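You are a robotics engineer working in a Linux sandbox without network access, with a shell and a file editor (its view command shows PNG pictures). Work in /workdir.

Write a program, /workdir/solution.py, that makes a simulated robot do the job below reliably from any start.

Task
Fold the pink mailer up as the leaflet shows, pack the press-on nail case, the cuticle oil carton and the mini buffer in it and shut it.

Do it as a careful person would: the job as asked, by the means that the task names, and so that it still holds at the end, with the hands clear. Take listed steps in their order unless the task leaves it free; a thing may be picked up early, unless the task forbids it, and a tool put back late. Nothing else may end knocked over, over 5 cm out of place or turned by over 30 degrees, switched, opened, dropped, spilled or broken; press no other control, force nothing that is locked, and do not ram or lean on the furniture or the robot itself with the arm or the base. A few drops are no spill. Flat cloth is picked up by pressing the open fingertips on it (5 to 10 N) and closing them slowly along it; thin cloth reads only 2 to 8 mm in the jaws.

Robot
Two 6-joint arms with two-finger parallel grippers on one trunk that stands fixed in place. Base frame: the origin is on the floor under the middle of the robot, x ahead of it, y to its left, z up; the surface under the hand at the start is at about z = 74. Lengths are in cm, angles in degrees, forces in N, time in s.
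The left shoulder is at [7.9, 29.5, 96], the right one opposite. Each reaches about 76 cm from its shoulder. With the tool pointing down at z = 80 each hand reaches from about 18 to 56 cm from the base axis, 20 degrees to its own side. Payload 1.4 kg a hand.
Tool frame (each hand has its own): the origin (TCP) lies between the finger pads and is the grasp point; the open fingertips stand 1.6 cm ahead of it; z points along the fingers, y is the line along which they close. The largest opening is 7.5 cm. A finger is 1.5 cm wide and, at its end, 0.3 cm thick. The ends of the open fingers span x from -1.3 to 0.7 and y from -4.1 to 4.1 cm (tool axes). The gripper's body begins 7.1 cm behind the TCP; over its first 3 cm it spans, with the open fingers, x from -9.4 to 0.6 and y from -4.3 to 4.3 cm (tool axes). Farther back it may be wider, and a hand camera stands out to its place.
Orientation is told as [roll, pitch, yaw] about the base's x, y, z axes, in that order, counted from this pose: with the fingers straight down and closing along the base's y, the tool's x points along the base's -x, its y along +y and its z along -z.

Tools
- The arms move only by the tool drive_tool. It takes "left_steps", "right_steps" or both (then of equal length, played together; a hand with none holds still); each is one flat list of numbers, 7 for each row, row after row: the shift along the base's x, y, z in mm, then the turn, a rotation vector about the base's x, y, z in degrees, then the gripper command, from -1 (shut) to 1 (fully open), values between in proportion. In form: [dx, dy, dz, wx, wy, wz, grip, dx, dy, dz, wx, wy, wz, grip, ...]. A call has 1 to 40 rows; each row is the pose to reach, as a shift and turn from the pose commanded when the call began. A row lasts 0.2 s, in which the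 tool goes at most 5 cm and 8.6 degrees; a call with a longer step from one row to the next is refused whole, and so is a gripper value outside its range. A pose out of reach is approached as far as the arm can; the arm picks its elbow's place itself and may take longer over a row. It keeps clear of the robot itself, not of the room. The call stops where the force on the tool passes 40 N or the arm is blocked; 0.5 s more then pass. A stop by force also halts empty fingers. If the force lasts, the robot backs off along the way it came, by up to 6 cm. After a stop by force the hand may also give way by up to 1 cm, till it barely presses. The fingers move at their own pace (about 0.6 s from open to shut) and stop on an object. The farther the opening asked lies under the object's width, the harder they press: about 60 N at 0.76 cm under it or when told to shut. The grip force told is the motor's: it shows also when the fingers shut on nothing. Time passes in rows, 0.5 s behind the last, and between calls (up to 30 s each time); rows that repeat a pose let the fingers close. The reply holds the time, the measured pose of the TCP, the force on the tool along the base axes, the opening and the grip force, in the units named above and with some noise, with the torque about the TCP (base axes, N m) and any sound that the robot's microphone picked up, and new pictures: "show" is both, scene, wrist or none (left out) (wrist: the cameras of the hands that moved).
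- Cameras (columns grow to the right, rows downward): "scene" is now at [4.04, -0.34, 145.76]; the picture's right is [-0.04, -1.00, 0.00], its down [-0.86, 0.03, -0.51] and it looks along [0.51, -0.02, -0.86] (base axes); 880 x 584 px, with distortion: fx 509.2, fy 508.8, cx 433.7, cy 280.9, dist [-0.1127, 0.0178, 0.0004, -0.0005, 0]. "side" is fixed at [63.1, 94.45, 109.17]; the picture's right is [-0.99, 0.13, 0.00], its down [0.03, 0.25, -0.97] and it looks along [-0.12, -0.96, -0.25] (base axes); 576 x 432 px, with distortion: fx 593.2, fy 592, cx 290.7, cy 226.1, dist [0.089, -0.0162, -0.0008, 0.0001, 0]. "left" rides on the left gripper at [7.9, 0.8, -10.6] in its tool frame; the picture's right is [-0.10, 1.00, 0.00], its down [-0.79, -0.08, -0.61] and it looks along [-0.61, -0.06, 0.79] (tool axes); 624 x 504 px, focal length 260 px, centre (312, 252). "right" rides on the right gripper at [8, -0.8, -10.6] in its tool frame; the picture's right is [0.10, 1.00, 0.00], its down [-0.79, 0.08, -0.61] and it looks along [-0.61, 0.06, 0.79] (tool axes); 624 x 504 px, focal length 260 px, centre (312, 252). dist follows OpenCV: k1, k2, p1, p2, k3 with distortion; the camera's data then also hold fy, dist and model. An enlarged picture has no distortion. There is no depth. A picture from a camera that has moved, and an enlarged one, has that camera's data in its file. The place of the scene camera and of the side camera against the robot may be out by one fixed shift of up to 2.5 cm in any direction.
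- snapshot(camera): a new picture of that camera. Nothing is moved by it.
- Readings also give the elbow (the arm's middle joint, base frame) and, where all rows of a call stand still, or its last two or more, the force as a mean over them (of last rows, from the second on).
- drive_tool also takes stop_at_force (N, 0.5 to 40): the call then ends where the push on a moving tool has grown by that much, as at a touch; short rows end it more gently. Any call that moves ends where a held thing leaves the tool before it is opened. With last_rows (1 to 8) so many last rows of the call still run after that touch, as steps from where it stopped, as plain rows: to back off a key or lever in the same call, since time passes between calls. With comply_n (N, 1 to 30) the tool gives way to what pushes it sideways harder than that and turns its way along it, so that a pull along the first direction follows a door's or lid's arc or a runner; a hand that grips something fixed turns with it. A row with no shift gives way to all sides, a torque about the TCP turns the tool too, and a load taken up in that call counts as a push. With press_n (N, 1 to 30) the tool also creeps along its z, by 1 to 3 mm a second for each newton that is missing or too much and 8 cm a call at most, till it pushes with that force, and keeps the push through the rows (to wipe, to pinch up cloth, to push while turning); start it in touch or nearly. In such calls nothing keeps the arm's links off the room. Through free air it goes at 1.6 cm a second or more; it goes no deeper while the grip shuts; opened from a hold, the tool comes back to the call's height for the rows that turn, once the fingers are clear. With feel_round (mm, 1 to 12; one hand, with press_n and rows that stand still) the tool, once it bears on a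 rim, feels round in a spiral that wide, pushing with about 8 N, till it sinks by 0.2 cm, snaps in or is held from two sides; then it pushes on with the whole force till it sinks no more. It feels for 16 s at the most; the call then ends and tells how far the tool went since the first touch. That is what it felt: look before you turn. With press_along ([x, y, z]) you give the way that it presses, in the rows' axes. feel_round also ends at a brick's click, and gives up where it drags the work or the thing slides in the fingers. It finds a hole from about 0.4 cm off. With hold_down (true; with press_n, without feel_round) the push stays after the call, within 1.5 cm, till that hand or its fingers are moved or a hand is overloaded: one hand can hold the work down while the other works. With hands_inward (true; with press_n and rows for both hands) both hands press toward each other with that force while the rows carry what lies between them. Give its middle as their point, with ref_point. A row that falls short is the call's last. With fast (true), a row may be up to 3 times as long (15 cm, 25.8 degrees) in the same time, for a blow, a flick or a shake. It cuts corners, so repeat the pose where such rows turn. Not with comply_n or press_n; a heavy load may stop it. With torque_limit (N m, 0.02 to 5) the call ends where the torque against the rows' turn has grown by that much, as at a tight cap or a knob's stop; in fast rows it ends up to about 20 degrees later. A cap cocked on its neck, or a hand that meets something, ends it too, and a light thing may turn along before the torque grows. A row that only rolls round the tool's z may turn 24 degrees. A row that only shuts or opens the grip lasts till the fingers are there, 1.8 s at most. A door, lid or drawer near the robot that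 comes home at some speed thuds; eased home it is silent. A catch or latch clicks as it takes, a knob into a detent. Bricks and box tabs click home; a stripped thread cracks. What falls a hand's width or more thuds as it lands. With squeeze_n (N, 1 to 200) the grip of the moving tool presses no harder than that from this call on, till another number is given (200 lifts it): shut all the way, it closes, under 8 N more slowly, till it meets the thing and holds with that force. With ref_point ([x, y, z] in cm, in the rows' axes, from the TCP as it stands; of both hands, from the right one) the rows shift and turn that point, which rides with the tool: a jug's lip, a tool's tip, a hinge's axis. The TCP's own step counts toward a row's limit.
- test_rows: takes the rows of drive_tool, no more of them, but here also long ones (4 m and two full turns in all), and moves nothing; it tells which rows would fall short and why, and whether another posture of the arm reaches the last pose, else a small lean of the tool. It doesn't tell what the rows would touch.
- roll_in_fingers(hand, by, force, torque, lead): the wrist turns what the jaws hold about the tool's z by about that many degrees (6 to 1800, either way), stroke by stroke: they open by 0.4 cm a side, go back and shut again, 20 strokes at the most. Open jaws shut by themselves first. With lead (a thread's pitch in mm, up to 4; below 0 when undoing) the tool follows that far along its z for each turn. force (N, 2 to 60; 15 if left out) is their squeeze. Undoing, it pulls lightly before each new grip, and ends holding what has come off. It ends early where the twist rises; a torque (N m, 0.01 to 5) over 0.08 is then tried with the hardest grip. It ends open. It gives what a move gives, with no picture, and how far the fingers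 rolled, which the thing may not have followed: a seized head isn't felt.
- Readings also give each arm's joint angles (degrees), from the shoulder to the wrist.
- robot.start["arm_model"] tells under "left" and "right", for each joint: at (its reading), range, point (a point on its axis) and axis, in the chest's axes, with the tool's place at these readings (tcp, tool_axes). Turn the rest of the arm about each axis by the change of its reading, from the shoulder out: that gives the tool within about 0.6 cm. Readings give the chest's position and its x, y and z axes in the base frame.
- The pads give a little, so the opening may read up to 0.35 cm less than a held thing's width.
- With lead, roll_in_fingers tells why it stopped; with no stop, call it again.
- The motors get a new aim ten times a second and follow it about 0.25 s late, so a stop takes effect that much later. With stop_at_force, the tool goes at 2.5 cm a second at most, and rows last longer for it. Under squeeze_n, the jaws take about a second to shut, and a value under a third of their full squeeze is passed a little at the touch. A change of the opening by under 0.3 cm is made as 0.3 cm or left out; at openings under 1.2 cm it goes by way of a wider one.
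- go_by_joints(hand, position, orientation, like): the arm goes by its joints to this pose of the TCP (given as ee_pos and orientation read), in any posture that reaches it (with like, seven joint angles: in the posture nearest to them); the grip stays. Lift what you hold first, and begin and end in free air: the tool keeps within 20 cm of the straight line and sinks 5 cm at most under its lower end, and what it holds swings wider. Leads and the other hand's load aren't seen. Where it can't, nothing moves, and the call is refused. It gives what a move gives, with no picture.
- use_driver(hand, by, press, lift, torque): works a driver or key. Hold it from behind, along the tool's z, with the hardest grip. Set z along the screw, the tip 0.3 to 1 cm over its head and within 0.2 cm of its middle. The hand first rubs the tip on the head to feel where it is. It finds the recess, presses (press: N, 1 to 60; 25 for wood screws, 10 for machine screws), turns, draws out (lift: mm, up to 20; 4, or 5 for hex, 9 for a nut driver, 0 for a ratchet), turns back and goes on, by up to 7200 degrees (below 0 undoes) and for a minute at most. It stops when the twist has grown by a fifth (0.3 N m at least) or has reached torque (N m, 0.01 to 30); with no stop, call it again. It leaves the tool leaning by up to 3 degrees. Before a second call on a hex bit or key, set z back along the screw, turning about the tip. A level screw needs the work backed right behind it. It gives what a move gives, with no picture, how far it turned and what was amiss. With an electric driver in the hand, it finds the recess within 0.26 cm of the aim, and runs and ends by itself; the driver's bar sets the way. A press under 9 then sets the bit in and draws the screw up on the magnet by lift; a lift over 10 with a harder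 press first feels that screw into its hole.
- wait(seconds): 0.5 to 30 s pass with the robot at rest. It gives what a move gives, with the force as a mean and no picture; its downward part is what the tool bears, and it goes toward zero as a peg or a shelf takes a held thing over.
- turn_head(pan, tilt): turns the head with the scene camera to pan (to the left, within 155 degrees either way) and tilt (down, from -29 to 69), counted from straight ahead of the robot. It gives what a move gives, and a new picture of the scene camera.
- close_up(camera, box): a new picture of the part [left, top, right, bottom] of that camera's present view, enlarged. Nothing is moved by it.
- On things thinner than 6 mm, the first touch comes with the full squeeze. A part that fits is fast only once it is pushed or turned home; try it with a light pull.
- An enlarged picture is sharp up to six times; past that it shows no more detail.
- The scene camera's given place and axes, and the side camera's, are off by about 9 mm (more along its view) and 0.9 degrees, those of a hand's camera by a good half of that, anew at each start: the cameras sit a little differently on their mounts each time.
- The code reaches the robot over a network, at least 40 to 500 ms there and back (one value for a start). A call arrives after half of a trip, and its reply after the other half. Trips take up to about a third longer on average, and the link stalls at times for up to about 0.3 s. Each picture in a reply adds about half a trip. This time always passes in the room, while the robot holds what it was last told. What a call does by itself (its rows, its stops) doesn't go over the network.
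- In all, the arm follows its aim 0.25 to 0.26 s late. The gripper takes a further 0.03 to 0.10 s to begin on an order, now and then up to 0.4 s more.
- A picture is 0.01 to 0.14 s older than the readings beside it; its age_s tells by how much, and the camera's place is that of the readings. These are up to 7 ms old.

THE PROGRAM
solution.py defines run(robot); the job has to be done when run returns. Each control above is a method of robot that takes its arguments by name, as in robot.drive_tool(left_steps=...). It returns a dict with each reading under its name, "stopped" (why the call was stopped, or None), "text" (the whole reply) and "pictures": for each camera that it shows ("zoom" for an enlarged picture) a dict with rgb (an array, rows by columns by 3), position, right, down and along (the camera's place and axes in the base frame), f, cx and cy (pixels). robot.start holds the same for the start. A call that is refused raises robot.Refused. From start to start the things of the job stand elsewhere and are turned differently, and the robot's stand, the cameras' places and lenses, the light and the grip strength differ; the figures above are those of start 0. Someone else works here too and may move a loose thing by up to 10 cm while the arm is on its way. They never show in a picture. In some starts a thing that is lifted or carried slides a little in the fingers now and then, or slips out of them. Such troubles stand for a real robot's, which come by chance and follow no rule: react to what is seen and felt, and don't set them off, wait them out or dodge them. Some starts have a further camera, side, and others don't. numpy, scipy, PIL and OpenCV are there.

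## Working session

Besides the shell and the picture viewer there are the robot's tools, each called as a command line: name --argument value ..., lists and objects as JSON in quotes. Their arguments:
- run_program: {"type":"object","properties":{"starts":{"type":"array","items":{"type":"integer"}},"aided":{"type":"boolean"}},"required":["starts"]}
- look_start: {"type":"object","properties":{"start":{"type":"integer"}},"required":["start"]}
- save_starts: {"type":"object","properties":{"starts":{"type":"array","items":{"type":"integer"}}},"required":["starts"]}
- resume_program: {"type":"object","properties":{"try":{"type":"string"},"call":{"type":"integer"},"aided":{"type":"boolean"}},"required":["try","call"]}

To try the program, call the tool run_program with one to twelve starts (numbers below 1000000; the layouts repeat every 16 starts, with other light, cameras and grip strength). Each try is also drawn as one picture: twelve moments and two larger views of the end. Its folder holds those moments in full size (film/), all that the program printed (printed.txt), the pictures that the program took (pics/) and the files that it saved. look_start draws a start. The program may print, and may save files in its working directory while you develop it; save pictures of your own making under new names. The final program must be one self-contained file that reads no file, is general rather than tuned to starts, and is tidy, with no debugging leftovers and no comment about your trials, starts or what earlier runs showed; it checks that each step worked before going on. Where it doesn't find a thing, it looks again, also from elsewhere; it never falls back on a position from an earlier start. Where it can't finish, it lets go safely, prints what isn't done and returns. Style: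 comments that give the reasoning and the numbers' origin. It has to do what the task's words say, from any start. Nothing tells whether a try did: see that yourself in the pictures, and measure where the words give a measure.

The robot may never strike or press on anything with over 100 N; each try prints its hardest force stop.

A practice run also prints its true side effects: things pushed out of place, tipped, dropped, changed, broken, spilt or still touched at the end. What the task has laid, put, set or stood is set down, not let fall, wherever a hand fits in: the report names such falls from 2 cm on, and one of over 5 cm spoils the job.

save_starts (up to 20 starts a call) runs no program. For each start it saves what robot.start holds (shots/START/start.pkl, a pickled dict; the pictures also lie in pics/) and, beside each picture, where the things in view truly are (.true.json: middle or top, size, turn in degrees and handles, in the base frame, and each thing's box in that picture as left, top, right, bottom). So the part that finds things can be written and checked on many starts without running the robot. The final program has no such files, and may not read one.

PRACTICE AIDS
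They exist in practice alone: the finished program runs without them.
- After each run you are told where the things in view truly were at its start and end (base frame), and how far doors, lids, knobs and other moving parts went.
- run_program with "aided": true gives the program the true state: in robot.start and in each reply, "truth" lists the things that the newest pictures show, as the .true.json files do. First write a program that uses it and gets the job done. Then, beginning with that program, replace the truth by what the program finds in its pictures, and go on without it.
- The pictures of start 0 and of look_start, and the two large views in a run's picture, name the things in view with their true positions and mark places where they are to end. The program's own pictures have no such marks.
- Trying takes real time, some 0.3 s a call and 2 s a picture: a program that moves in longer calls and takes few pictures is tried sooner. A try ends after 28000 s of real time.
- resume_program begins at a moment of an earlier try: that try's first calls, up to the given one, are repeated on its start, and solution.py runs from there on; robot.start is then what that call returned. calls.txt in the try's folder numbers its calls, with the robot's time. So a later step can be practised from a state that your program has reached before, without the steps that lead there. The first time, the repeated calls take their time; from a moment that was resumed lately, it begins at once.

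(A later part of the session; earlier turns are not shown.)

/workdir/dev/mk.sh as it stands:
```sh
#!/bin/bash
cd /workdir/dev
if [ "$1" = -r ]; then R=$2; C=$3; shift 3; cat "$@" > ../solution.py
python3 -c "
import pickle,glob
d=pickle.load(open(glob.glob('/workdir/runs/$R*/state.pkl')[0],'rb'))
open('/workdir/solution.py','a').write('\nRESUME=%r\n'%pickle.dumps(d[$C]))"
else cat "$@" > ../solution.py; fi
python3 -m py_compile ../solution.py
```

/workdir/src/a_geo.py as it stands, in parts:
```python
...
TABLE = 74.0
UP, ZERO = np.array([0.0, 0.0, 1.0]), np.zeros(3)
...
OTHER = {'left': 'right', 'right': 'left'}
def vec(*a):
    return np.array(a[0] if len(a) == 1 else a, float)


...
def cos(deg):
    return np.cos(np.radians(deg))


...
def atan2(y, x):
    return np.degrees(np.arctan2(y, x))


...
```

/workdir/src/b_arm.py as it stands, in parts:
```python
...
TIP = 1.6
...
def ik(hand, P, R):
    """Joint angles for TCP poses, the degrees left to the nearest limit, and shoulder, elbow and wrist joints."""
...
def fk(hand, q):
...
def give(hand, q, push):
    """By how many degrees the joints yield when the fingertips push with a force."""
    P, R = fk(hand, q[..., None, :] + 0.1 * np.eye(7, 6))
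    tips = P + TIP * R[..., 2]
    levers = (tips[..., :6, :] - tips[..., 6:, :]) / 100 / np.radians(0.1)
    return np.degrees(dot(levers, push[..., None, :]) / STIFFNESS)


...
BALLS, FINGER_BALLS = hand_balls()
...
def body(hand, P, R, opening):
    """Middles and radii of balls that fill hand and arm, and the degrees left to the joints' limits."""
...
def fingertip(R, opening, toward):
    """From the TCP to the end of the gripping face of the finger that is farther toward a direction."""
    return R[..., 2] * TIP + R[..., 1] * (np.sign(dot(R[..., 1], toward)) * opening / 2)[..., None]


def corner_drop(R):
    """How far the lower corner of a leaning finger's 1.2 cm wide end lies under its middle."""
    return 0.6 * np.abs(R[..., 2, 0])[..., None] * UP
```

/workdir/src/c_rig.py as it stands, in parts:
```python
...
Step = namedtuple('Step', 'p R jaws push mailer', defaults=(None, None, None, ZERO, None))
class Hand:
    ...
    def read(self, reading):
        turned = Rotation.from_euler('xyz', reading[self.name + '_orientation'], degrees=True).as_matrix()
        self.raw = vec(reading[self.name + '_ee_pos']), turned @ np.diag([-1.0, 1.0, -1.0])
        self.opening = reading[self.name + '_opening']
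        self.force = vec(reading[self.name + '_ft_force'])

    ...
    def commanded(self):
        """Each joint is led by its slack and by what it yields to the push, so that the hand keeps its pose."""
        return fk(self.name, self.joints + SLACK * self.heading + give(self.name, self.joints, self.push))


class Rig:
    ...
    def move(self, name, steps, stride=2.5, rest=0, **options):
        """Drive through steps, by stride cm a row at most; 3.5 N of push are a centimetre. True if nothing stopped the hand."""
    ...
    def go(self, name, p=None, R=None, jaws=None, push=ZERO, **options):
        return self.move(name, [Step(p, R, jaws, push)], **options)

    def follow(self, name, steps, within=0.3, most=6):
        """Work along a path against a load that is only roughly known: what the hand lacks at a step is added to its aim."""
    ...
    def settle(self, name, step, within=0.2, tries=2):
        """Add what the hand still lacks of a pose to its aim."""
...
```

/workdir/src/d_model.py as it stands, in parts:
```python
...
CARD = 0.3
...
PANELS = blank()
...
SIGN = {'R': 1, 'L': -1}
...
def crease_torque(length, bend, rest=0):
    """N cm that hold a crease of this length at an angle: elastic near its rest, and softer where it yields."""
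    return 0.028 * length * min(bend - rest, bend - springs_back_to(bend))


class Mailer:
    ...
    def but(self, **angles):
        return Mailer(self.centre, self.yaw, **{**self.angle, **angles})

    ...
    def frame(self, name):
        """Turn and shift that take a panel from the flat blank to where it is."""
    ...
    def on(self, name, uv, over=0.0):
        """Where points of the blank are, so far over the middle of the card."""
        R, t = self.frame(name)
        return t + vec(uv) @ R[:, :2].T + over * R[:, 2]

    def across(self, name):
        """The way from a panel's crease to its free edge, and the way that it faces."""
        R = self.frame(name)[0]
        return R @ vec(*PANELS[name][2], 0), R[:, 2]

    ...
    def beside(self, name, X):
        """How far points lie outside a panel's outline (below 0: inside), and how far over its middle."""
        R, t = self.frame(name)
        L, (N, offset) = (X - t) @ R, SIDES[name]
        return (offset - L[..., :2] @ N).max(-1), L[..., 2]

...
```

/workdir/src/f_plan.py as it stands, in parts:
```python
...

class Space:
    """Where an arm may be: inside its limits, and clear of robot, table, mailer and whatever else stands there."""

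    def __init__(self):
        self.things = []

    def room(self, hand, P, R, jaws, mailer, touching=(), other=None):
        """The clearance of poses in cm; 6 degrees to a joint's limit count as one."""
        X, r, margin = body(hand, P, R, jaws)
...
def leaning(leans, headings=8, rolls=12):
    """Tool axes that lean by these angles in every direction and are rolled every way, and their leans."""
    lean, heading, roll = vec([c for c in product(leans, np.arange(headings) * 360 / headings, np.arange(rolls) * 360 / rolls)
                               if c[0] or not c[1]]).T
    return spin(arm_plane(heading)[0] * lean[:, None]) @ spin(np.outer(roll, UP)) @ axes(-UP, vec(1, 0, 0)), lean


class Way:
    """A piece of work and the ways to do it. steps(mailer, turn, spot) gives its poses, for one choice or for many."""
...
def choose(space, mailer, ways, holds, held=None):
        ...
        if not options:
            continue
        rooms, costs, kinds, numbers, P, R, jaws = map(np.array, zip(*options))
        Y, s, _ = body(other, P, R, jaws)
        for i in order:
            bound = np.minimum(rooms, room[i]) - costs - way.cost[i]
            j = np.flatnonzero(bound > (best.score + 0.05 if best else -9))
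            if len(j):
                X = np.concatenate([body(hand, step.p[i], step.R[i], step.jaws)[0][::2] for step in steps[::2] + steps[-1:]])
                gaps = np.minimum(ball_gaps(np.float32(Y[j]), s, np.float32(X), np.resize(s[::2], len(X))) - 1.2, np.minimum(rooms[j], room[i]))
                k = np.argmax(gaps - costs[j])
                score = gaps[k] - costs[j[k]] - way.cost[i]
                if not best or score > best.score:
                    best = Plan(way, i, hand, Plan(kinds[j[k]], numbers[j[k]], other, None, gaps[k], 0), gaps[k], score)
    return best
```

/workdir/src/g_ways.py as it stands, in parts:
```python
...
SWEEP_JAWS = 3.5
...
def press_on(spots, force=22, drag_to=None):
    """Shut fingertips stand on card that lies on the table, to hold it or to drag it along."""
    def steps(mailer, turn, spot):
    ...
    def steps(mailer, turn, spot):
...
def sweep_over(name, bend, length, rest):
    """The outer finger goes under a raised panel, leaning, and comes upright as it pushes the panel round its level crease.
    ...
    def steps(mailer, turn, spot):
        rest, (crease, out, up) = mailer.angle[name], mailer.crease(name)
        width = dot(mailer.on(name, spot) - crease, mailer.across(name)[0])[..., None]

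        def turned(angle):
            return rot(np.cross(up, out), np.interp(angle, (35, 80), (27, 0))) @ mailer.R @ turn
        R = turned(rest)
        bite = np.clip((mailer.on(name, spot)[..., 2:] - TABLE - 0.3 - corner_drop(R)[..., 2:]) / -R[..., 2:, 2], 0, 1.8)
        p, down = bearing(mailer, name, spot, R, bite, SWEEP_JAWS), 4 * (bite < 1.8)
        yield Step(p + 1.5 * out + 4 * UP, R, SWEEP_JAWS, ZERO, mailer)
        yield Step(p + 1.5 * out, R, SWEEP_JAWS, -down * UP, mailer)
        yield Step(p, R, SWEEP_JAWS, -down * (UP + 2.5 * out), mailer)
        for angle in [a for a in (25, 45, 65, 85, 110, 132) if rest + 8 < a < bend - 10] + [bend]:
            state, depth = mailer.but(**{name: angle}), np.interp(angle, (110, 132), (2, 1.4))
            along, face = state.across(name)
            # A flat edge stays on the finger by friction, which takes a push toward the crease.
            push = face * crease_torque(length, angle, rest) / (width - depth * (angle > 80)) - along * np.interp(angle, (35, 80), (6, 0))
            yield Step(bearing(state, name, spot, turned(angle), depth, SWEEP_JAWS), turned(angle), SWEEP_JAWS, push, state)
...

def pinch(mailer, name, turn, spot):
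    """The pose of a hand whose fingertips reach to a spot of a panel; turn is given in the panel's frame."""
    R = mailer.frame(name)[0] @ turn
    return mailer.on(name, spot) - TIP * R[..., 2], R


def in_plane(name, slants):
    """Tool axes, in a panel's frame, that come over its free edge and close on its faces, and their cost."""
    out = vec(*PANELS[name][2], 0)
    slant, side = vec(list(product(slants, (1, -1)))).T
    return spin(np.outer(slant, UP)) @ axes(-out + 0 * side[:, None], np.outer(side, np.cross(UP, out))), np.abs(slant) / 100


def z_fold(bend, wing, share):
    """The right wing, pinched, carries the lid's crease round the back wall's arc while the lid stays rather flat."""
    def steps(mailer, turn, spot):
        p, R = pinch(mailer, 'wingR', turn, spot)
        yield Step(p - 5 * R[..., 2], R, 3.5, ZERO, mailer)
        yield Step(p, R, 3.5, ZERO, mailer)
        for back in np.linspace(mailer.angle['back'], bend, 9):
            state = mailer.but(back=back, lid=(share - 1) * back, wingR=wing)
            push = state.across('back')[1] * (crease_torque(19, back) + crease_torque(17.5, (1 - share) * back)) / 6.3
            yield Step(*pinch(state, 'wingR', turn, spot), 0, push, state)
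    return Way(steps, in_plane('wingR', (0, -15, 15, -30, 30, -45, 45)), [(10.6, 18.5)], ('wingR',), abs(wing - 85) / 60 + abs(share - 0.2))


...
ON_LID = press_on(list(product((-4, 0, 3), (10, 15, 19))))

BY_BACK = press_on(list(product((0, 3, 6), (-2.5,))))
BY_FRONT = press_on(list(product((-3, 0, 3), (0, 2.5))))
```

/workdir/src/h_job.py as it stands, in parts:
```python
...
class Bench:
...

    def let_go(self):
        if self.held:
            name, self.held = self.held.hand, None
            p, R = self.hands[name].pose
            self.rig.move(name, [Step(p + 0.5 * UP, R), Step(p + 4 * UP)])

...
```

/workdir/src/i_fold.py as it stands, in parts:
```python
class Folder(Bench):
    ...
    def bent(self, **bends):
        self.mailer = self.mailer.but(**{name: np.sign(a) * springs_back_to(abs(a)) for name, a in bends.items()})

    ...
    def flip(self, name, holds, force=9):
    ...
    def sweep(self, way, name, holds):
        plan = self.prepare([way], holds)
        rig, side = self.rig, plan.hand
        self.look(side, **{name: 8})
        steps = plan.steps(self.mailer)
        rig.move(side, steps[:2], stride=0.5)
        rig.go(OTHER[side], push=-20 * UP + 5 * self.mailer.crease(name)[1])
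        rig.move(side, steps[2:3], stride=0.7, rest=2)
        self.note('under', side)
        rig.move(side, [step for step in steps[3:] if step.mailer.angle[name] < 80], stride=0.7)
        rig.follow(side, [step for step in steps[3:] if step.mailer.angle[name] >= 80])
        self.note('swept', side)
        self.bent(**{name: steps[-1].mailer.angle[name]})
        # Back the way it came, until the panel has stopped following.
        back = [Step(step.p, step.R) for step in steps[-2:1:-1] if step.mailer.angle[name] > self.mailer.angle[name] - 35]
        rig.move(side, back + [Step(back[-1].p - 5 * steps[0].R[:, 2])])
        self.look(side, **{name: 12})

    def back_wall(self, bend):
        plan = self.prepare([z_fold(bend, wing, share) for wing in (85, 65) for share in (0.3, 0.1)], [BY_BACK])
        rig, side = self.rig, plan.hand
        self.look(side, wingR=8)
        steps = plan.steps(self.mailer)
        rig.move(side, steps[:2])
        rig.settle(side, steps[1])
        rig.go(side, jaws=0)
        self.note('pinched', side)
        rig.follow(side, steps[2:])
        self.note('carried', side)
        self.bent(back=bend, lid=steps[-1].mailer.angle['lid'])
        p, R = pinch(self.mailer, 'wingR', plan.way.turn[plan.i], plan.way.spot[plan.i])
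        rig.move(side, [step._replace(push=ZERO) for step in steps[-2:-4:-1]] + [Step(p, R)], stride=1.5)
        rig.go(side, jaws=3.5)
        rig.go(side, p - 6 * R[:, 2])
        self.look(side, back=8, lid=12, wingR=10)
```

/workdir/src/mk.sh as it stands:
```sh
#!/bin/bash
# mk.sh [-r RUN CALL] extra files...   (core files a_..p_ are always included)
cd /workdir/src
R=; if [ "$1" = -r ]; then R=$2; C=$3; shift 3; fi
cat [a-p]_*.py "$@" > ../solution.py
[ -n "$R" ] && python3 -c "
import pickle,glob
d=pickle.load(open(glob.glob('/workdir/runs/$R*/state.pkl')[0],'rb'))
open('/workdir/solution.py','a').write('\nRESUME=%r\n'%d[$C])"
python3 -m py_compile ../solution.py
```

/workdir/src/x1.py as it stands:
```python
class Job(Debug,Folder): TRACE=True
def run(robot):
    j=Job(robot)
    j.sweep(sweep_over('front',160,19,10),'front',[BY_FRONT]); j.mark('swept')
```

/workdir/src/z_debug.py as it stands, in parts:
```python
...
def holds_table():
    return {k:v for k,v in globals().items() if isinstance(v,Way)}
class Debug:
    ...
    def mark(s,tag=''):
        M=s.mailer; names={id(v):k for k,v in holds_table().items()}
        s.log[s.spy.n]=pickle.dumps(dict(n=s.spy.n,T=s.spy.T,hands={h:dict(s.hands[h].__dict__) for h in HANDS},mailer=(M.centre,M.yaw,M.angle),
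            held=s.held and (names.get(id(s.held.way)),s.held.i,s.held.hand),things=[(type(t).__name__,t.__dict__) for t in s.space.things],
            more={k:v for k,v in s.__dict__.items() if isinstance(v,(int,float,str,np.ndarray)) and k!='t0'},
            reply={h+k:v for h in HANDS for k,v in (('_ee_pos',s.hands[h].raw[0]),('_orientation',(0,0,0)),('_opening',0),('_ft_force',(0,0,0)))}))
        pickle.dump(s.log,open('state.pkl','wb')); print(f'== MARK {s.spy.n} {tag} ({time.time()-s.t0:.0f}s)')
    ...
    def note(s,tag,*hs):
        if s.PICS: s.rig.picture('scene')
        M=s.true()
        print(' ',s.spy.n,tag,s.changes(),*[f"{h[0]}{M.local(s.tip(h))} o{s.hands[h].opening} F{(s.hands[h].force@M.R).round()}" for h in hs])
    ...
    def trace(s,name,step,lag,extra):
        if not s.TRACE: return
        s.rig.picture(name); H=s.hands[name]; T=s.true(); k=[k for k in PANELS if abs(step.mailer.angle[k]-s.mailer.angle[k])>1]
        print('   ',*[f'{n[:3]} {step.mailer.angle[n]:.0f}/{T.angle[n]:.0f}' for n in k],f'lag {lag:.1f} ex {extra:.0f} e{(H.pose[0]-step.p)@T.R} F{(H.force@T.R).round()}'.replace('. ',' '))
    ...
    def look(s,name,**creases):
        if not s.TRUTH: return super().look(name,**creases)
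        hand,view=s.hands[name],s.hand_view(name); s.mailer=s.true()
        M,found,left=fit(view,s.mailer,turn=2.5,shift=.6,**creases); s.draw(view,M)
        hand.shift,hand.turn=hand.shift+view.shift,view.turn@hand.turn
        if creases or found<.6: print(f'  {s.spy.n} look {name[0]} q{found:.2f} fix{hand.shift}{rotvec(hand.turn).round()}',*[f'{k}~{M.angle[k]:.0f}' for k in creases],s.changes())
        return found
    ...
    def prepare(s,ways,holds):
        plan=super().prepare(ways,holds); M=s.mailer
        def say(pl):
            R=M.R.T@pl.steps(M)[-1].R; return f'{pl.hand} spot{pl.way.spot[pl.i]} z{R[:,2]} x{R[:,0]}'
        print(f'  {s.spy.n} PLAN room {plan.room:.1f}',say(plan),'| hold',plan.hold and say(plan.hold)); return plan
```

resume_program --try "056_start3" --call 42 --aided true

```text
start 3: the program ran to its end; ended at 126 s after 28 calls; force stops 2, the hardest at 45 N; side effects: none; picture: runs/064_start3/film.png
truly, at the start (base frame, cm): pink mailer middle [39.0, -27.4, 74.1], turned -127.0 degrees; press-on nail case middle [49.9, 13.0, 75.2], turned -179.0 degrees; pink mailer inside top [39.3, -27.7, 74.3], turned -127.0 degrees; cuticle oil carton middle [49.8, 20.2, 75.2], turned -179.0 degrees; mini buffer middle [49.7, 25.8, 75.2], turned -179.0 degrees; pink mailer left front ear middle [39.2, -12.4, 74.1], turned to -0.0 degrees (shut 90.0, open 0.0); pink mailer front wall middle [31.8, -21.9, 74.1], turned to 0.0 degrees (shut 90.0, open 0.0); pink mailer left outer wall middle [46.8, -17.1, 74.1], turned to -0.0 degrees (shut 90.0, open 0.0); pink mailer left wall top middle [49.0, -14.3, 74.1], turned to 0.0 degrees (shut 90.0, open 0.0); pink mailer right front ear middle [24.5, -31.6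, 74.1], turned to -0.0 degrees (shut 90.0, open 0.0); pink mailer left inner wall middle [51.0, -11.6, 74.1], turned to 0.0 degrees (shut 90.0, open 0.0); pink mailer right outer wall middle [31.1, -37.8, 74.1], turned to -0.0 degrees (shut 90.0, open 0.0); pink mailer left back ear middle [53.4, -23.2, 74.1], turned to 0.0 degrees (shut 90.0, open 0.0); pink mailer back wall middle [46.2, -32.9, 74.1], turned to -0.0 degrees (shut 90.0, open 0.0); pink mailer right wall top middle [29.0, -40.5, 74.1], turned to 0.0 degrees (shut 90.0, open 0.0); pink mailer right inner wall middle [26.9, -43.3, 74.1], turned to 0.0 degrees (shut 90.0, open 0.0)
truly, at the end (base frame, cm): pink mailer middle [38.7, -15.8, 74.2], turned -129.0 degrees; press-on nail case middle [49.9, 13.0, 75.2], turned -179.0 degrees; pink mailer inside top [39.0, -16.0, 74.3], turned -129.0 degrees; cuticle oil carton middle [49.8, 20.2, 75.2], turned -179.0 degrees; mini buffer middle [49.7, 25.8, 75.2], turned -179.0 degrees; pink mailer back wall middle [45.7, -21.5, 74.2], turned to -0.0 degrees (shut 90.0, open 0.0); pink mailer left front ear middle [39.5, -0.8, 74.7], turned to 0.0 degrees (shut 90.0, open 0.0); pink mailer right outer wall middle [30.5, -25.8, 74.2], turned to 0.0 degrees (shut 90.0, open 0.0); pink mailer right back ear middle [37.9, -30.8, 74.2], turned to 0.0 degrees (shut 90.0, open 0.0); pink mailer front wall middle [31.7, -10.1, 74.7], turned to 9.7 degrees (shut 90.0, open 0.0); pink mailer right wall top middle [28.2, -28.5, 74.2], turned to 0.0 degrees (shut 90.0, open 0.0); pink mailer right front ear middle [24.1, -19.5, 74.7], turned to 0.0 degrees (shut 90.0, open 0.0); pink mailer left outer wall middle [46.9, -5.7, 74.2], turned to 0.0 degrees (shut 90.0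, open 0.0); pink mailer lid middle [52.6, -27.1, 74.2], turned to -0.0 degrees (shut 90.0, open 0.0); pink mailer left back ear middle [53.3, -12.0, 74.2], turned to 0.0 degrees (shut 90.0, open 0.0); pink mailer right inner wall middle [26.1, -31.2, 74.2], turned to 0.0 degrees (shut 90.0, open 0.0)
truly, parts that move: pink mailer left front ear turns from 90 (shut) to 0 (open) degrees: -0 at the start, -0 to -0 on the way, 0 at the end; pink mailer front wall turns from 90 (shut) to 0 (open) degrees: 0 at the start, 0 to 9.7 on the way, 9.7 at the end; pink mailer left outer wall turns from 90 (shut) to 0 (open) degrees: -0 at the start, -0 to -0 on the way, 0 at the end; pink mailer left wall top turns from 90 (shut) to 0 (open) degrees: 0 at the start, 0 to 0 on the way, -0 at the end; pink mailer right front ear turns from 90 (shut) to 0 (open) degrees: -0 at the start, -0 to -0 on the way, 0 at the end; pink mailer left inner wall turns from 90 (shut) to 0 (open) degrees: 0 at the start, 0 to 0 on the way, -0 at the end; pink mailer right outer wall turns from 90 (shut) to 0 (open) degrees: -0 at the start, -0 to -0 on the way, 0 at the end; pink mailer left back ear turns from 90 (shut) to 0 (open) degrees: 0 at the start, 0 to 0 on the way, 0 at the end
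  43 PLAN room 2.1 left spot[ -7.  -12.2] z[ 0.3  0.2 -0.9] x[-1.   0.1 -0.2] | hold right spot[3.  2.5] z[-0.1 -0.1 -1. ] x[ 0.5 -0.9  0. ]
  44 look l q0.43 fix[-0.4 -0.7  0.6][-0. -3. -2.] front~10 [ 38.1 -15.3]-127 
   >> 47 stopped in row 4 (left hand): the force on the tool passed its limit at 44 N (the readings are from after the stop); the commanded pose is now the measured one
  48 under [ 38.1 -15.3]-127  l[ -7.  -14.7   0.3] o3.5 F[ 1. -3.  7.]
   >> 49 stopped in row 9 (left hand): the force on the tool passed its limit at 45 N (the readings are from after the stop); the commanded pose is now the measured one
    fro 85/10 lag 4.6 ex 3 e[0.2 3.9 2.5] F[-0 -9  0.]
    fro 85/10 lag 0.8 ex 4 e[-0   0.7 -0.3] F[ 0  8 -2.]
    fro 110/10 lag 0.7 ex 4 e[0.1 0.6 0.2] F[ 0 -8  1.]
    fro 132/10 lag 2.3 ex 3 e[-0.1 -1.7 -1.5] F[-0 -9  1.]
    fro 132/10 lag 0.6 ex 2 e[-0.1 -0.4 -0.4] F[ 1 -9  1.]
    fro 160/10 lag 2.6 ex 1 e[-0.1 -2.4 -1.1] F[ -1 -10   6.]
    fro 160/10 lag 1.8 ex 1 e[-0.1 -1.5 -1 ] F[ -1 -11   4.]
    fro 160/10 lag 1.1 ex 2 e[-0  -0.3 -1 ] F[ -0 -10   2.]
    fro 160/10 lag 0.6 ex 2 e[-0   0  -0.6] F[ -0 -10   1.]
  68 swept [ 38.7 -15.8]-129  l[-7.  -2.4  1.4] o3.5 F[ -0. -10.   1.]
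  70 look l q0.49 fix[-0.3 -0.8  0.4][-0. -3. -2.] front~10 [ 38.7 -15.8]-129 
== MARK 70 swept (53s)
```

```bash
cd /workdir/src; python3 - <<'E'
s=open('g_ways.py').read()
s=s.replace('''        yield Step(p, R, SWEEP_JAWS, -down * (UP + 2.5 * out), mailer)
''','''        yield Step(p + 0.1 * UP, R, SWEEP_JAWS, -6 * out, mailer)
''')
open('g_ways.py','w').write(s)
s=open('h_job.py').read()
s=s.replace('''    def let_go(self):''','''    def feel_table(self, name, level=TABLE):
        """A fingertip that presses on something tells its own height better than the camera does."""
        hand = self.hands[name]
        p, R = hand.pose
        error = level - (p + fingertip(R, hand.opening, -UP) - corner_drop(R))[2]
        hand.shift = hand.shift + np.clip(error, -0.6, 0.6) * UP

    def let_go(self):''')
open('h_job.py','w').write(s)
s=open('i_fold.py').read()
s=s.replace('''        rig.move(side, steps[:2], stride=0.5)
''','''        rig.move(side, [steps[0], Step(steps[1].p + 0.8 * UP)])
        rig.move(side, steps[1:2], stride=0.35)
        if steps[1].push.any():
            self.note('down', side)
            self.feel_table(side)
            rig.move(side, [Step(steps[1].p + 0.1 * UP)])
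''').replace("steps[2:3], stride=0.7, rest=2","steps[2:3], stride=0.35, rest=2")
open('i_fold.py','w').write(s)
E
./mk.sh -r 056 42 z_debug.py x1.py
```

```text
(no output)
```

resume_program --try "056_start3" --call 42 --aided true

```text
start 3: the program ran to its end; ended at 125 s after 29 calls; force stops 0; side effects: nail mailer is still touched; picture: runs/065_start3/film.png
truly, at the start (base frame, cm): pink mailer middle [39.0, -27.4, 74.1], turned -127.0 degrees; press-on nail case middle [49.9, 13.0, 75.2], turned -179.0 degrees; pink mailer inside top [39.3, -27.7, 74.3], turned -127.0 degrees; cuticle oil carton middle [49.8, 20.2, 75.2], turned -179.0 degrees; mini buffer middle [49.7, 25.8, 75.2], turned -179.0 degrees; pink mailer left front ear middle [39.2, -12.4, 74.1], turned to -0.0 degrees (shut 90.0, open 0.0); pink mailer front wall middle [31.8, -21.9, 74.1], turned to 0.0 degrees (shut 90.0, open 0.0); pink mailer left outer wall middle [46.8, -17.1, 74.1], turned to -0.0 degrees (shut 90.0, open 0.0); pink mailer left wall top middle [49.0, -14.3, 74.1], turned to 0.0 degrees (shut 90.0, open 0.0); pink mailer right front ear middle [24.5, -31.6, 74.1], turned to -0.0 degrees (shut 90.0, open 0.0); pink mailer left inner wall middle [51.0, -11.6, 74.1], turned to 0.0 degrees (shut 90.0, open 0.0); pink mailer right outer wall middle [31.1, -37.8, 74.1], turned to -0.0 degrees (shut 90.0, open 0.0); pink mailer left back ear middle [53.4, -23.2, 74.1], turned to 0.0 degrees (shut 90.0, open 0.0); pink mailer back wall middle [46.2, -32.9, 74.1], turned to -0.0 degrees (shut 90.0, open 0.0); pink mailer right wall top middle [29.0, -40.5, 74.1], turned to 0.0 degrees (shut 90.0, open 0.0); pink mailer right inner wall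 middle [26.9, -43.3, 74.1], turned to 0.0 degrees (shut 90.0, open 0.0)
truly, at the end (base frame, cm): pink mailer middle [38.1, -15.2, 74.1], turned -127.0 degrees; press-on nail case middle [49.9, 13.0, 75.2], turned -179.0 degrees; pink mailer inside top [38.4, -15.5, 74.3], turned -127.0 degrees; cuticle oil carton middle [49.8, 20.2, 75.2], turned -179.0 degrees; mini buffer middle [49.7, 25.8, 75.2], turned -179.0 degrees; pink mailer back wall middle [45.3, -20.7, 74.2], turned to 0.0 degrees (shut 90.0, open 0.0); pink mailer left front ear middle [38.8, -1.2, 76.9], turned to -38.9 degrees (shut 90.0, open 0.0); pink mailer front wall middle [33.0, -11.3, 77.2], turned to 81.4 degrees (shut 90.0, open 0.0); pink mailer right outer wall middle [30.2, -25.5, 74.2], turned to 0.0 degrees (shut 90.0, open 0.0); pink mailer right back ear middle [37.8, -30.3, 74.2], turned to 0.0 degrees (shut 90.0, open 0.0); pink mailer right wall top middle [28.1, -28.3, 74.2], turned to 0.0 degrees (shut 90.0, open 0.0); pink mailer right front ear middle [24.7, -19.5, 76.9], turned to -39.2 degrees (shut 90.0, open 0.0); pink mailer left outer wall middle [46.0, -4.9, 74.2], turned to 0.0 degrees (shut 90.0, open 0.0); pink mailer lid middle [52.3, -26.1, 74.2], turned to -0.0 degrees (shut 90.0, open 0.0); pink mailer left wall top middle [48.1, -2.1, 74.2], turned to -0.0 degrees (shut 90.0, open 0.0); pink mailer left back ear middle [52.5, -11.0, 74.2], turned to 0.0 degrees (shut 90.0, open 0.0)
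truly, parts that move: pink mailer left front ear turns from 90 (shut) to 0 (open) degrees: -0 at the start, -76.5 to -0 on the way, -38.9 at the end; pink mailer front wall turns from 90 (shut) to 0 (open) degrees: 0 at the start, 0 to 160.7 on the way, 81.4 at the end; pink mailer left outer wall turns from 90 (shut) to 0 (open) degrees: -0 at the start, -0 to -0 on the way, 0 at the end; pink mailer left wall top turns from 90 (shut) to 0 (open) degrees: 0 at the start, 0 to 0 on the way, -0 at the end; pink mailer right front ear turns from 90 (shut) to 0 (open) degrees: -0 at the start, -76.5 to -0 on the way, -39.2 at the end; pink mailer left inner wall turns from 90 (shut) to 0 (open) degrees: 0 at the start, 0 to 0 on the way, -0 at the end; pink mailer right outer wall turns from 90 (shut) to 0 (open) degrees: -0 at the start, -0 to -0 on the way, 0 at the end; pink mailer left back ear turns from 90 (shut) to 0 (open) degrees: 0 at the start, 0 to 0 on the way, 0 at the end
  43 PLAN room 2.1 left spot[ -7.  -12.2] z[ 0.3  0.2 -0.9] x[-1.   0.1 -0.2] | hold right spot[3.  2.5] z[-0.1 -0.1 -1. ] x[ 0.5 -0.9  0. ]
  44 look l q0.51 fix[-0.4 -0.7  0.6][-0. -3. -2.] front~10 [ 38.1 -15.3]-127 
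  47 down [ 38.1 -15.3]-127  l[ -6.9 -13.5   0.1] o3.5 F[-1. -7. 15.]
  51 under [ 38.1 -15.3]-127 front=18 l[ -6.6 -10.7   0.9] o3.53 F[-1. -9.  3.]
    fro 85/93 lag 1.0 ex 1 e[0.4 0.8 0.5] F[ -0 -12  -0.]
    fro 85/94 lag 1.0 ex 1 e[0.4 0.6 0.6] F[3 5 0.]
    fro 110/115 lag 0.6 ex 2 e[0.4 0.3 0.3] F[  1 -12   5.]
    fro 132/135 lag 0.5 ex 2 e[ 0.4 -0.3 -0.2] F[  2 -13   6.]
    fro 160/143 lag 1.8 ex 2 e[ 0.3 -1.3  1.2] F[  2 -11  15.]
    fro 160/150 lag 1.3 ex 3 e[ 0.3 -1   0.8] F[  1 -15  19.]
    fro 160/161 lag 0.6 ex 3 e[ 0.3 -0.6  0 ] F[  2 -14  18.]
    fro 160/161 lag 0.6 ex 3 e[ 0.3 -0.5 -0 ] F[  2 -15  18.]
  69 swept [ 38.1 -15.3]-128 front=161 fearR=-76 fearL=-76 l[-6.6 -2.1  2.1] o3.53 F[  2. -15.  18.]
  71 look l q0.61 fix[-0.4 -0.7  0.5][-0. -3. -2.] front~80 [ 38.1 -15.2]-127 front=81 fearR=-39 fearL=-39
== MARK 71 swept (59s)
```

```bash
cd /workdir/src
python3 - <<'E'
s=open('g_ways.py').read()
s=s.replace('''def pinch(mailer''','''def swing_in(name, bend):
    """Shut fingers reach down beside an upright ear and push it round its crease; its wall gives way a little."""
    wall, (s, _), (_, t) = PANELS[name][0], PANELS[name][2], PANELS[PANELS[name][0]][2]

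    def steps(mailer, turn, spot):
        R, rest = mailer.R @ turn, mailer.angle[name]
        for k, angle in enumerate(np.linspace(rest - 30, bend, 3 + int((bend - rest) / 20))):
            force = crease_torque(5.65, max(angle, rest), rest) / 3.8
            state = mailer.but(**{name: angle, wall: mailer.angle[wall] + 5 * force * cos(angle)})
            p, face = state.on(name, spot) - TIP * R[..., 2], state.across(name)[1]
            # The fingers widen upward, so it may be the ear's top edge that meets them first.
            outside, over = state.beside(name, p[..., None, :] + BALLS[:FINGER_BALLS, :3] @ np.swapaxes(R, -1, -2))
            p = p - face * np.where(outside < 0, over + BALLS[:FINGER_BALLS, 3] + CARD / 2, 0).max(-1)[..., None]
            if k == 0:
                yield Step(p + 5 * UP, R, 0, ZERO, mailer)
            yield Step(p, R, 0, force * face, state if k else mailer)
    R, lean = leaning((0, 12, 24))
    heel = atan2(t * R[:, 1, 0], -s * R[:, 0, 0])
    keep = np.abs(heel + 15) < 80
    return Way(steps, (R[keep], (lean / 40 + np.abs(heel + 15) / 120)[keep]), [(s * 13.3, t * 8.7)], (name,))


def pinch(mailer''')
s+='''AWAY_FROM = {side: press_on(list(product(s * vec(-6, -3, 0), (-2, 0, 2))), 16) for side, s in SIGN.items()}
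'''
open('g_ways.py','w').write(s)
s=open('i_fold.py').read()
s+='''    def ear(self, name, bend):
        plan = self.prepare([swing_in(name, bend)], [AWAY_FROM[name[-1]]])
        rig, side, wall = self.rig, plan.hand, PANELS[name][0]
        self.look(side, **{name: 8, wall: 4})
        steps = plan.steps(self.mailer)
        rig.move(side, steps[:2], stride=1.5)
        rig.move(side, steps[2:-2], stride=0.8)
        rig.follow(side, steps[-2:])
        self.note('swung', side)
        self.bent(**{name: bend})
        back = [Step(step.p) for step in steps[-2:1:-1] if step.mailer.angle[name] > self.mailer.angle[name] - 30]
        rig.move(side, back + [Step(back[-1].p + 5 * UP)], stride=1.5)
        self.look(side, **{name: 12, wall: 4})


'''
s=s.replace("        self.look(side, back=8, lid=12, wingR=10)\n\n\n","        self.look(side, back=8, lid=12, wingR=10)\n\n")
open('i_fold.py','w').write(s)
s=open('z_debug.py').read()
s=s.replace("    return {k:v for k,v in globals().items() if isinstance(v,Way)}","    return {**{k:v for k,v in globals().items() if isinstance(v,Way)},**{k+n:w for k,v in globals().items() if isinstance(v,dict) for n,w in v.items() if isinstance(w,Way)}}")
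open('z_debug.py','w').write(s)
E
cat > x1.py <<'E'
class Job(Debug,Folder): pass
def raise_(j,name,holds,fs):
    for f in fs:
        j.flip(name,holds,f); j.mark('flip')
        if j.mailer.angle[name]>6: break
def run(robot):
    j=Job(robot)
    raise_(j,'wingR',[ON_LID],(10,12,14))
    j.sweep(sweep_over('wingR',125,7,j.mailer.angle['wingR']),'wingR',[ON_LID]); j.mark('swept')
    j.TRACE=True; j.back_wall(140); j.mark('back'); j.TRACE=False
    raise_(j,'front',[BY_FRONT],(14,16,18))
    j.sweep(sweep_over('front',140,19,j.mailer.angle['front']),'front',[BY_FRONT]); j.mark('swept')
    for n in ('fearR','bearR','fearL','bearL'):
        j.ear(n,140); j.mark(n)
E
./mk.sh -r 046 13 z_debug.py x1.py
```

```text
(no output)
```

resume_program --try "046_start3" --call 13 --aided true

```text
start 3: the program crashed; ended at 241 s after 127 calls; force stops 0; side effects: nail mailer is still touched; picture: runs/066_start3/film.png
truly, at the start (base frame, cm): pink mailer middle [39.0, -27.4, 74.1], turned -127.0 degrees; press-on nail case middle [49.9, 13.0, 75.2], turned -179.0 degrees; pink mailer inside top [39.3, -27.7, 74.3], turned -127.0 degrees; cuticle oil carton middle [49.8, 20.2, 75.2], turned -179.0 degrees; mini buffer middle [49.7, 25.8, 75.2], turned -179.0 degrees; pink mailer left front ear middle [39.2, -12.4, 74.1], turned to -0.0 degrees (shut 90.0, open 0.0); pink mailer front wall middle [31.8, -21.9, 74.1], turned to 0.0 degrees (shut 90.0, open 0.0); pink mailer left outer wall middle [46.8, -17.1, 74.1], turned to -0.0 degrees (shut 90.0, open 0.0); pink mailer left wall top middle [49.0, -14.3, 74.1], turned to 0.0 degrees (shut 90.0, open 0.0); pink mailer right front ear middle [24.5, -31.6, 74.1], turned to -0.0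 degrees (shut 90.0, open 0.0); pink mailer left inner wall middle [51.0, -11.6, 74.1], turned to 0.0 degrees (shut 90.0, open 0.0); pink mailer right outer wall middle [31.1, -37.8, 74.1], turned to -0.0 degrees (shut 90.0, open 0.0); pink mailer left back ear middle [53.4, -23.2, 74.1], turned to 0.0 degrees (shut 90.0, open 0.0); pink mailer back wall middle [46.2, -32.9, 74.1], turned to -0.0 degrees (shut 90.0, open 0.0); pink mailer right wall top middle [29.0, -40.5, 74.1], turned to 0.0 degrees (shut 90.0, open 0.0); pink mailer right inner wall middle [26.9, -43.3, 74.1], turned to 0.0 degrees (shut 90.0, open 0.0)
truly, at the end (base frame, cm): pink mailer middle [38.4, -16.2, 74.1], turned -125.0 degrees; press-on nail case middle [49.9, 13.0, 75.2], turned -179.0 degrees; pink mailer inside top [38.7, -16.4, 74.3], turned -125.0 degrees; cuticle oil carton middle [49.8, 20.2, 75.2], turned -179.0 degrees; mini buffer middle [49.7, 25.8, 75.2], turned -179.0 degrees; pink mailer back wall middle [45.6, -21.2, 75.5], turned to 24.7 degrees (shut 90.0, open 0.0); pink mailer front wall middle [31.1, -11.0, 74.8], turned to 12.1 degrees (shut 90.0, open 0.0); pink mailer left front ear middle [38.2, -1.2, 74.8], turned to 0.1 degrees (shut 90.0, open 0.0); pink mailer right outer wall middle [30.9, -26.8, 74.2], turned to 0.2 degrees (shut 90.0, open 0.0); pink mailer right back ear middle [38.5, -31.1, 75.4], turned to 0.0 degrees (shut 90.0, open 0.0); pink mailer right wall top middle [28.9, -29.6, 74.2], turned to 0.0 degrees (shut 90.0, open 0.0); pink mailer right front ear middle [24.2, -20.9, 74.8], turned to 0.0 degrees (shut 90.0, open 0.0); pink mailer lid middle [52.4, -26.1, 78.2], turned to -10.5 degrees (shut 90.0, open 0.0); pink mailer right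 lid wing middle [46.6, -33.6, 80.3], turned to 70.6 degrees (shut 90.0, open 0.0); pink mailer left outer wall middle [45.9, -5.6, 74.2], turned to 0.1 degrees (shut 90.0, open 0.0); pink mailer right inner wall middle [26.9, -32.4, 74.2], turned to -0.0 degrees (shut 90.0, open 0.0)
truly, parts that move: pink mailer left front ear turns from 90 (shut) to 0 (open) degrees: -0 at the start, -0 to 0.1 on the way, 0.1 at the end; pink mailer front wall turns from 90 (shut) to 0 (open) degrees: 0 at the start, 0 to 15.8 on the way, 12.1 at the end; pink mailer left outer wall turns from 90 (shut) to 0 (open) degrees: -0 at the start, -0 to 2 on the way, 0.1 at the end; pink mailer left wall top turns from 90 (shut) to 0 (open) degrees: 0 at the start, 0 to 0 on the way, -0 at the end; pink mailer right front ear turns from 90 (shut) to 0 (open) degrees: -0 at the start, -0 to -0 on the way, 0 at the end; pink mailer left inner wall turns from 90 (shut) to 0 (open) degrees: 0 at the start, 0 to 0 on the way, -0 at the end; pink mailer right outer wall turns from 90 (shut) to 0 (open) degrees: -0 at the start, -0 to 1.8 on the way, 0.2 at the end; pink mailer left back ear turns from 90 (shut) to 0 (open) degrees: 0 at the start, 0 to 0.1 on the way, 0.1 at the end
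 70/43 lid -63/-15 win 85/89 lag 0.6 ex 4 e[0.1 0.5 0.3] F[ 1 15 -5.]
    bac 88/59 lid -79/-27 win 85/89 lag 1.3 ex 4 e[0.2 0.7 1 ] F[ 4 16  1.]
    bac 88/61 lid -79/-29 win 85/89 lag 1.2 ex 4 e[0.2 0.4 1.2] F[ 4 16  5.]
    bac 88/55 lid -79/-22 win 85/89 lag 1.2 ex 5 e[0.2 0.7 0.9] F[ 8 11 10.]
    bac 88/48 lid -79/-12 win 85/89 lag 1.2 ex 6 e[0.2 1.1 0.5] F[ 8 13 12.]
    bac 105/56 lid -94/-15 win 85/90 lag 2.0 ex 7 e[0.4 1.7 1 ] F[ 9 17 12.]
  104 carried [ 38. -16.]-121 back=56 lid=-15 wingR=90 r[ 9.5 12.  10.3] o0.23 F[ 9. 17. 12.]
  108 look r q0.93 fix[-0.5 -0.5  0.5][-0. -6. -0.] back~27 lid~-13 wingR~67 [ 38.1 -16.2]-124 back=26 lid=-10 wingR=71
== MARK 108 back (233s)
  118 PLAN room 2.4 left spot[ -7.  -12.2] z[-0.   0.1 -1. ] x[-1.  0.  0.] | hold right spot[3.  2.5] z[-0.1 -0.1 -1. ] x[ 0.5 -0.9  0. ]
   >> 124 left hand out of reach, approached as far as the arm can: row 28 (row 28: the arm would meet the other arm; short by 0.4 cm and 0.0 degrees)
  125 up [ 38.4 -16.2]-125 front=6 l[ -6.8 -11.4   0.8] o7.49 F[ -2. -14.  -2.] r[3.7 2.1 0.4] o0.0 F[ 2.  6. 29.]
  128 look l q0.82 fix[-0.4 -0.6  0.1][-0. -2. -2.] front~18 [ 38.4 -16.2]-125 front=16
== MARK 128 flip (298s)
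  129 PLAN room 2.4 left spot[ -4.  -12.2] z[ 0.3  0.2 -0.9] x[-1.   0.1 -0.2] | hold right spot[3.  2.5] z[-0.1 -0.1 -1. ] x[ 0.5 -0.9  0. ]
  130 look l q0.83 fix[-0.7 -0.6  0.1][-1. -3. -1.] front~24 [ 38.4 -16.2]-125 
  135 under [ 38.4 -16.2]-125  l[-1.7  0.9  8.6] o3.5 F[-1. -5.  3.]
   >> 137 left hand out of reach, approached as far as the arm can: row 1 (row 1: the arm would meet the other arm; short by 1.3 cm and 2.0 degrees)
  138 swept [ 38.4 -16.2]-125  l[-1.9  4.1 11.2] o3.5 F[-2. -9.  1.]
  140 look l q0.48 fix[-0.4 -0.9  0.4][-0. -3. -2.] front~12 [ 38.4 -16.2]-125 front=12
== MARK 140 swept (331s)
Traceback (most recent call last):
  File "solution.py", line 1160, in run
    j.ear(n,140); j.mark(n)
    ~~~~~^^^^^^^
  File "solution.py", line 1055, in ear
    plan = self.prepare([swing_in(name, bend)], [AWAY_FROM[name[-1]]])
  File "solution.py", line 1143, in prepare
    plan=super().prepare(ways,holds); M=s.mailer
  File "solution.py", line 969, in prepare
    raise Failed('the hands have no room')
<run_path>.Failed: the hands have no room
```

```bash
cd /workdir; head -c 3500 $(ls -d runs/* | tail -1)/printed.txt
```

```text
  22 PLAN room 2.5 right spot[14. 19.] z[-0.1  0.  -1. ] x[-0. -1.  0.] | hold left spot[-4. 10.] z[-0.   0.5 -0.8] x[1. 0. 0.]
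  29 up [ 37.9 -15.6]-124 wingR=49 r[11.9 19.1  4.6] o7.49 F[ 8. -4.  1.] l[-3.5  8.8 -0.3] o0.0 F[ -5. -10.  26.]
  32 look r q0.96 fix[-0.1 -0.2  0.5][-0. -5. -0.] wingR~21 [ 37.9 -15.6]-124 wingR=21
== MARK 32 flip (64s)
  33 PLAN room 2.4 right spot[14. 19.] z[-0.1 -0.  -1. ] x[-0. -1.  0.] | hold left spot[-4. 10.] z[-0.   0.5 -0.8] x[1. 0. 0.]
  34 look r q0.96 fix[-0.5 -0.5  0.5][-2. -6. -0.] wingR~22 [ 37.9 -15.6]-124 
  39 under [ 37.9 -15.6]-124 wingR=33 r[11.2 19.1  0.7] o3.5 F[ 3. -6.  1.]
  45 swept [ 38. -16.]-122 wingR=140 r[ 6.9 18.5  3.4] o3.5 F[  9. -13.   1.]
  47 look r q0.94 fix[-0.4 -0.4  0.3][-1. -7.  0.] wingR~59 [ 38. -16.]-122 wingR=64
== MARK 47 swept (102s)
  55 PLAN room 1.6 right spot[10.6 18.5] z[-0.1  0.2 -1. ] x[ 0.  -1.  -0.2] | hold left spot[ 0.  -2.5] z[-0.   0.2 -1. ] x[ 0.9 -0.5 -0.1]
  56 look r q0.97 fix[-0.5 -0.6  0.4][-1. -7.  0.] wingR~61 [ 37.9 -16. ]-122 
  61 pinched [ 37.9 -16. ]-122  r[ 9.7 18.2  1.9] o0.23 F[ 0. -2.  4.]
    win 85/85 lag 1.2 ex 1 e[ 0.4 -0.7  0.9] F[  5 -10   5.]
    win 85/86 lag 1.3 ex 2 e[ 0.4 -0.7  1 ] F[  7 -13   5.]
    win 85/87 lag 1.3 ex 3 e[ 0.4 -0.7  1.1] F[  7 -14   9.]
    win 85/87 lag 1.4 ex 4 e[ 0.3 -0.8  1.1] F[  7 -15  11.]
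    bac 18/2 lid -16/-3 win 85/88 lag 1.1 ex 3 e[ 0.3 -0.3 -1 ] F[-2  9  5.]
    bac 18/3 lid -16/-4 win 85/88 lag 1.1 ex 3 e[ 0.3 -0.4 -1 ] F[  8 -16   2.]
    bac 18/4 lid -16/-7 win 85/88 lag 0.9 ex 3 e[ 0.1 -0.4 -0.8] F[  8 -16   0.]
    bac 35/7 lid -32/-6 win 85/89 lag 2.4 ex 3 e[ 0.1  0.6 -2.3] F[-4 10 -5.]
    bac 35/10 lid -32/-10 win 85/89 lag 1.2 ex 3 e[ 0   0.5 -1.1] F[-3  9 -7.]
    bac 35/10 lid -32/-12 win 85/89 lag 0.6 ex 3 e[-0   0.4 -0.5] F[-2 11 -8.]
    bac 52/11 lid -47/-14 win 85/89 lag 1.4 ex 3 e[ 0   1.4 -0.3] F[-2 11 -8.]
    bac 52/12 lid -47/-13 win 85/88 lag 1.3 ex 2 e[0  1.2 0.2] F[-1 12 -7.]
    bac 52/14 lid -47/-12 win 85/88 lag 1.2 ex 2 e[0  1.1 0.4] F[-0 14 -6.]
    bac 52/15 lid -47/-11 win 85/88 lag 1.1 ex 3 e[0  1  0.3] F[-0 14 -6.]
    bac 70/26 lid -63/-14 win 85/88 lag 1.8 ex 3 e[0.1 1.7 0.4] F[ 2 14 -5.]
    bac 70/43 lid -63/-15 win 85/89 lag 0.6 ex 4 e[0.1 0.5 0.3] F[ 1 15 -5.]
    bac 88/59 lid -79/-27 win 85/89 lag 1.3 ex 4 e[0.2 0.7 1 ] F[ 4 16  1.]
    bac 88/61 lid -79/-29 win 85/89 lag 1.2 ex 4 e[0.2 0.4 1.2] F[ 4 16  5.]
    bac 88/55 lid -79/-22 win 85/89 lag 1.2 ex 5 e[0.2 0.7 0.9] F[ 8 11 10.]
    bac 88/48 lid -79/-12 win 85/89 lag 1.2 ex 6 e[0.2 1.1 0.5] F[ 8 13 12.]
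    bac 105/56 lid -94/-15 win 85/90 lag 2.0 ex 7 e[0.4 1.7 1 ] F[ 9 17 12.]
  104 carried [ 38. -16.]-121 back=56 lid=-15 wingR=90 r[ 9.5 12.  10.3] o0.23 F[ 9. 17. 12.]
  108 look r q0.93 fix[-0.5 -0.5  0.5][-0. -6. -0.] back~27 lid~-13 wingR~67 [ 38.1 -16.2]-124 back=26 lid=-10 wingR=71
== MARK 108 back (233s)
  118 PLAN room 2.4 left spot[ -7.  -12.2] z[-0.   0.1 -1. ] x[-1.  0.  0.] | hold right spot[3.  2.5] z[-0.1 -0.1 -1. ] x[ 0.5 -0.9  0. ]
   >> 124 left hand out of reach, approached as far as the arm can: row 28 (row 28: the arm would meet the other arm; short by 0.4 cm and 0.0 degrees)
  125 up [ 38.4 -16.2]-125 front=6 l[ -6.8 -11.4   0.8] o7.49 F[ -2. -14.  -2.] r[3.7 2.1 0.4] o0.0 F[ 2.  6. 29.]
  128 look l q0.82 fix[-0.4 -0.6  0.1][-0. -2. -2.] front~18 [ 38.4 -16.2]-125 front=16
== MARK 128 flip (298s)
  129 PLAN room 2.4 left spot[ -4.  -12.2] z[ 0.3  0.2 -0.9] x[-1.   0.
```

```bash
cd /workdir/src
python3 - <<'E'
s=open('g_ways.py').read()
a=s.index('def z_fold'); b=s.index('ON_BASE')
s=s[:a]+'''def z_fold(bend, wing, lid):
    """The right wing, pinched, carries the lid's crease round the back wall's arc while the lid keeps its slope."""
    def steps(mailer, turn, spot):
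        p, R = pinch(mailer, 'wingR', turn, spot)
        yield Step(p - 5 * R[..., 2], R, 3.5, ZERO, mailer)
        yield Step(p, R, 3.5, ZERO, mailer)
        rest = mailer.angle['back']
        for back in np.linspace(rest, bend, 8):
            slope = np.interp(back, (rest, rest + 30, bend), (rest + mailer.angle['lid'], lid - 12, lid))
            state = mailer.but(back=back, lid=slope - back, wingR=np.interp(back, (rest, rest + 30), (mailer.angle['wingR'], wing)))
            # A push along the wall holds the base down and takes torque off the pinch.
            force, (along, face) = (crease_torque(19, back, rest) + crease_torque(17.5, max(back - slope, 0))) / 6.3, state.across('back')
            yield Step(*pinch(state, 'wingR', turn, spot), 0, force * (face - 0.5 * along), state)
    return Way(steps, in_plane('wingR', (0, -15, 15, -30, 30, -45, 45)), [(10.6, 18.5)], ('wingR',), abs(wing - 80) / 60 + abs(lid - 40) / 60)


'''+s[b:]
s=s.replace("BY_BACK = press_on(list(product((0, 3, 6), (-2.5,))))","BY_BACK = press_on(list(product((0, 2, 4, 6), (-2,))))")
open('g_ways.py','w').write(s)

s=open('i_fold.py').read()
a=s.index('    def back_wall'); b=s.index('    def ear')
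s=s[:a]+'''    def back_wall(self, bend):
        plan = self.prepare([z_fold(bend, wing, lid) for wing in (80, 65) for lid in (35, 50)], [BY_BACK])
        rig, side = self.rig, plan.hand
        self.look(side, wingR=8)
        steps = plan.steps(self.mailer)
        rig.move(side, steps[:2])
        rig.settle(side, steps[1])
        rig.go(side, jaws=0)
        self.note('pinched', side)
        self.mark('pinched')
        # From here on the path is that of the spot and the turn at which the jaws did close.
        (p, R), (Q, t) = self.hands[side].pose, self.mailer.frame('wingR')
        turn, spot = Q.T @ R, ((p + TIP * R[:, 2] - t) @ Q)[:2]
        steps = list(plan.way.steps(self.mailer, turn, spot))[2:]
        rig.go(OTHER[side], push=-21 * UP + 5 * self.mailer.v)
        for step in steps[1:-1]:
            rig.move(side, [step], stride=0.8)
            self.trace(side, step, 0, 0)
        rig.follow(side, steps[-1:], within=0.6)
        self.note('carried', side, OTHER[side])
        self.bent(back=bend, lid=steps[-1].mailer.angle['lid'])
        p, R = pinch(self.mailer, 'wingR', turn, spot)
        rig.move(side, [steps[-2]._replace(push=ZERO), Step(p, R)], stride=1.5)
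        rig.go(side, jaws=3.5)
        rig.go(side, p - 6 * R[:, 2])
        self.look(side, back=8, lid=12, wingR=10)

'''+s[b:]
s=s.replace("step.mailer.angle[name] > self.mailer.angle[name] - 35]","step.mailer.angle[name] > self.mailer.angle[name] - 15]")
s=s.replace("Step(back[-1].p - 5 * steps[0].R[:, 2])]","Step(back[-1].p + 4 * self.mailer.across(name)[0])]")
open('i_fold.py','w').write(s)

s=open('f_plan.py').read()
s=s.replace('''class Space:''','''def commanded(hand, P, R, push):
    """The poses by which the command leads a pushing hand. It is these that the robot keeps clear of its other arm."""
    q = ik(hand, P, R)[0]
    return fk(hand, q + give(hand, q, push + 0 * P))


class Space:''')
s=s.replace('''                X = np.concatenate([body(hand, step.p[i], step.R[i], step.jaws)[0][::2] for step in steps[::2] + steps[-1:]])
''','''                poses = [(step.p[i], step.R[i], step.jaws) for step in steps[:-1:2] + steps[-1:]]
                poses += [(*commanded(hand, step.p[i], step.R[i], (step.push + 0 * step.p)[i]), step.jaws) for step in steps[-1:2:-2]]
                X = np.concatenate([body(hand, *pose)[0][::2] for pose in poses])
''')
open('f_plan.py','w').write(s)
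E
cat > x1.py <<'E'
class Job(Debug,Folder): pass
def run(robot):
    j=Job(robot)
    j.TRACE=True; j.back_wall(140); j.mark('back'); j.TRACE=False
E
./mk.sh -r 066 47 z_debug.py x1.py
```

```text
(no output)
```

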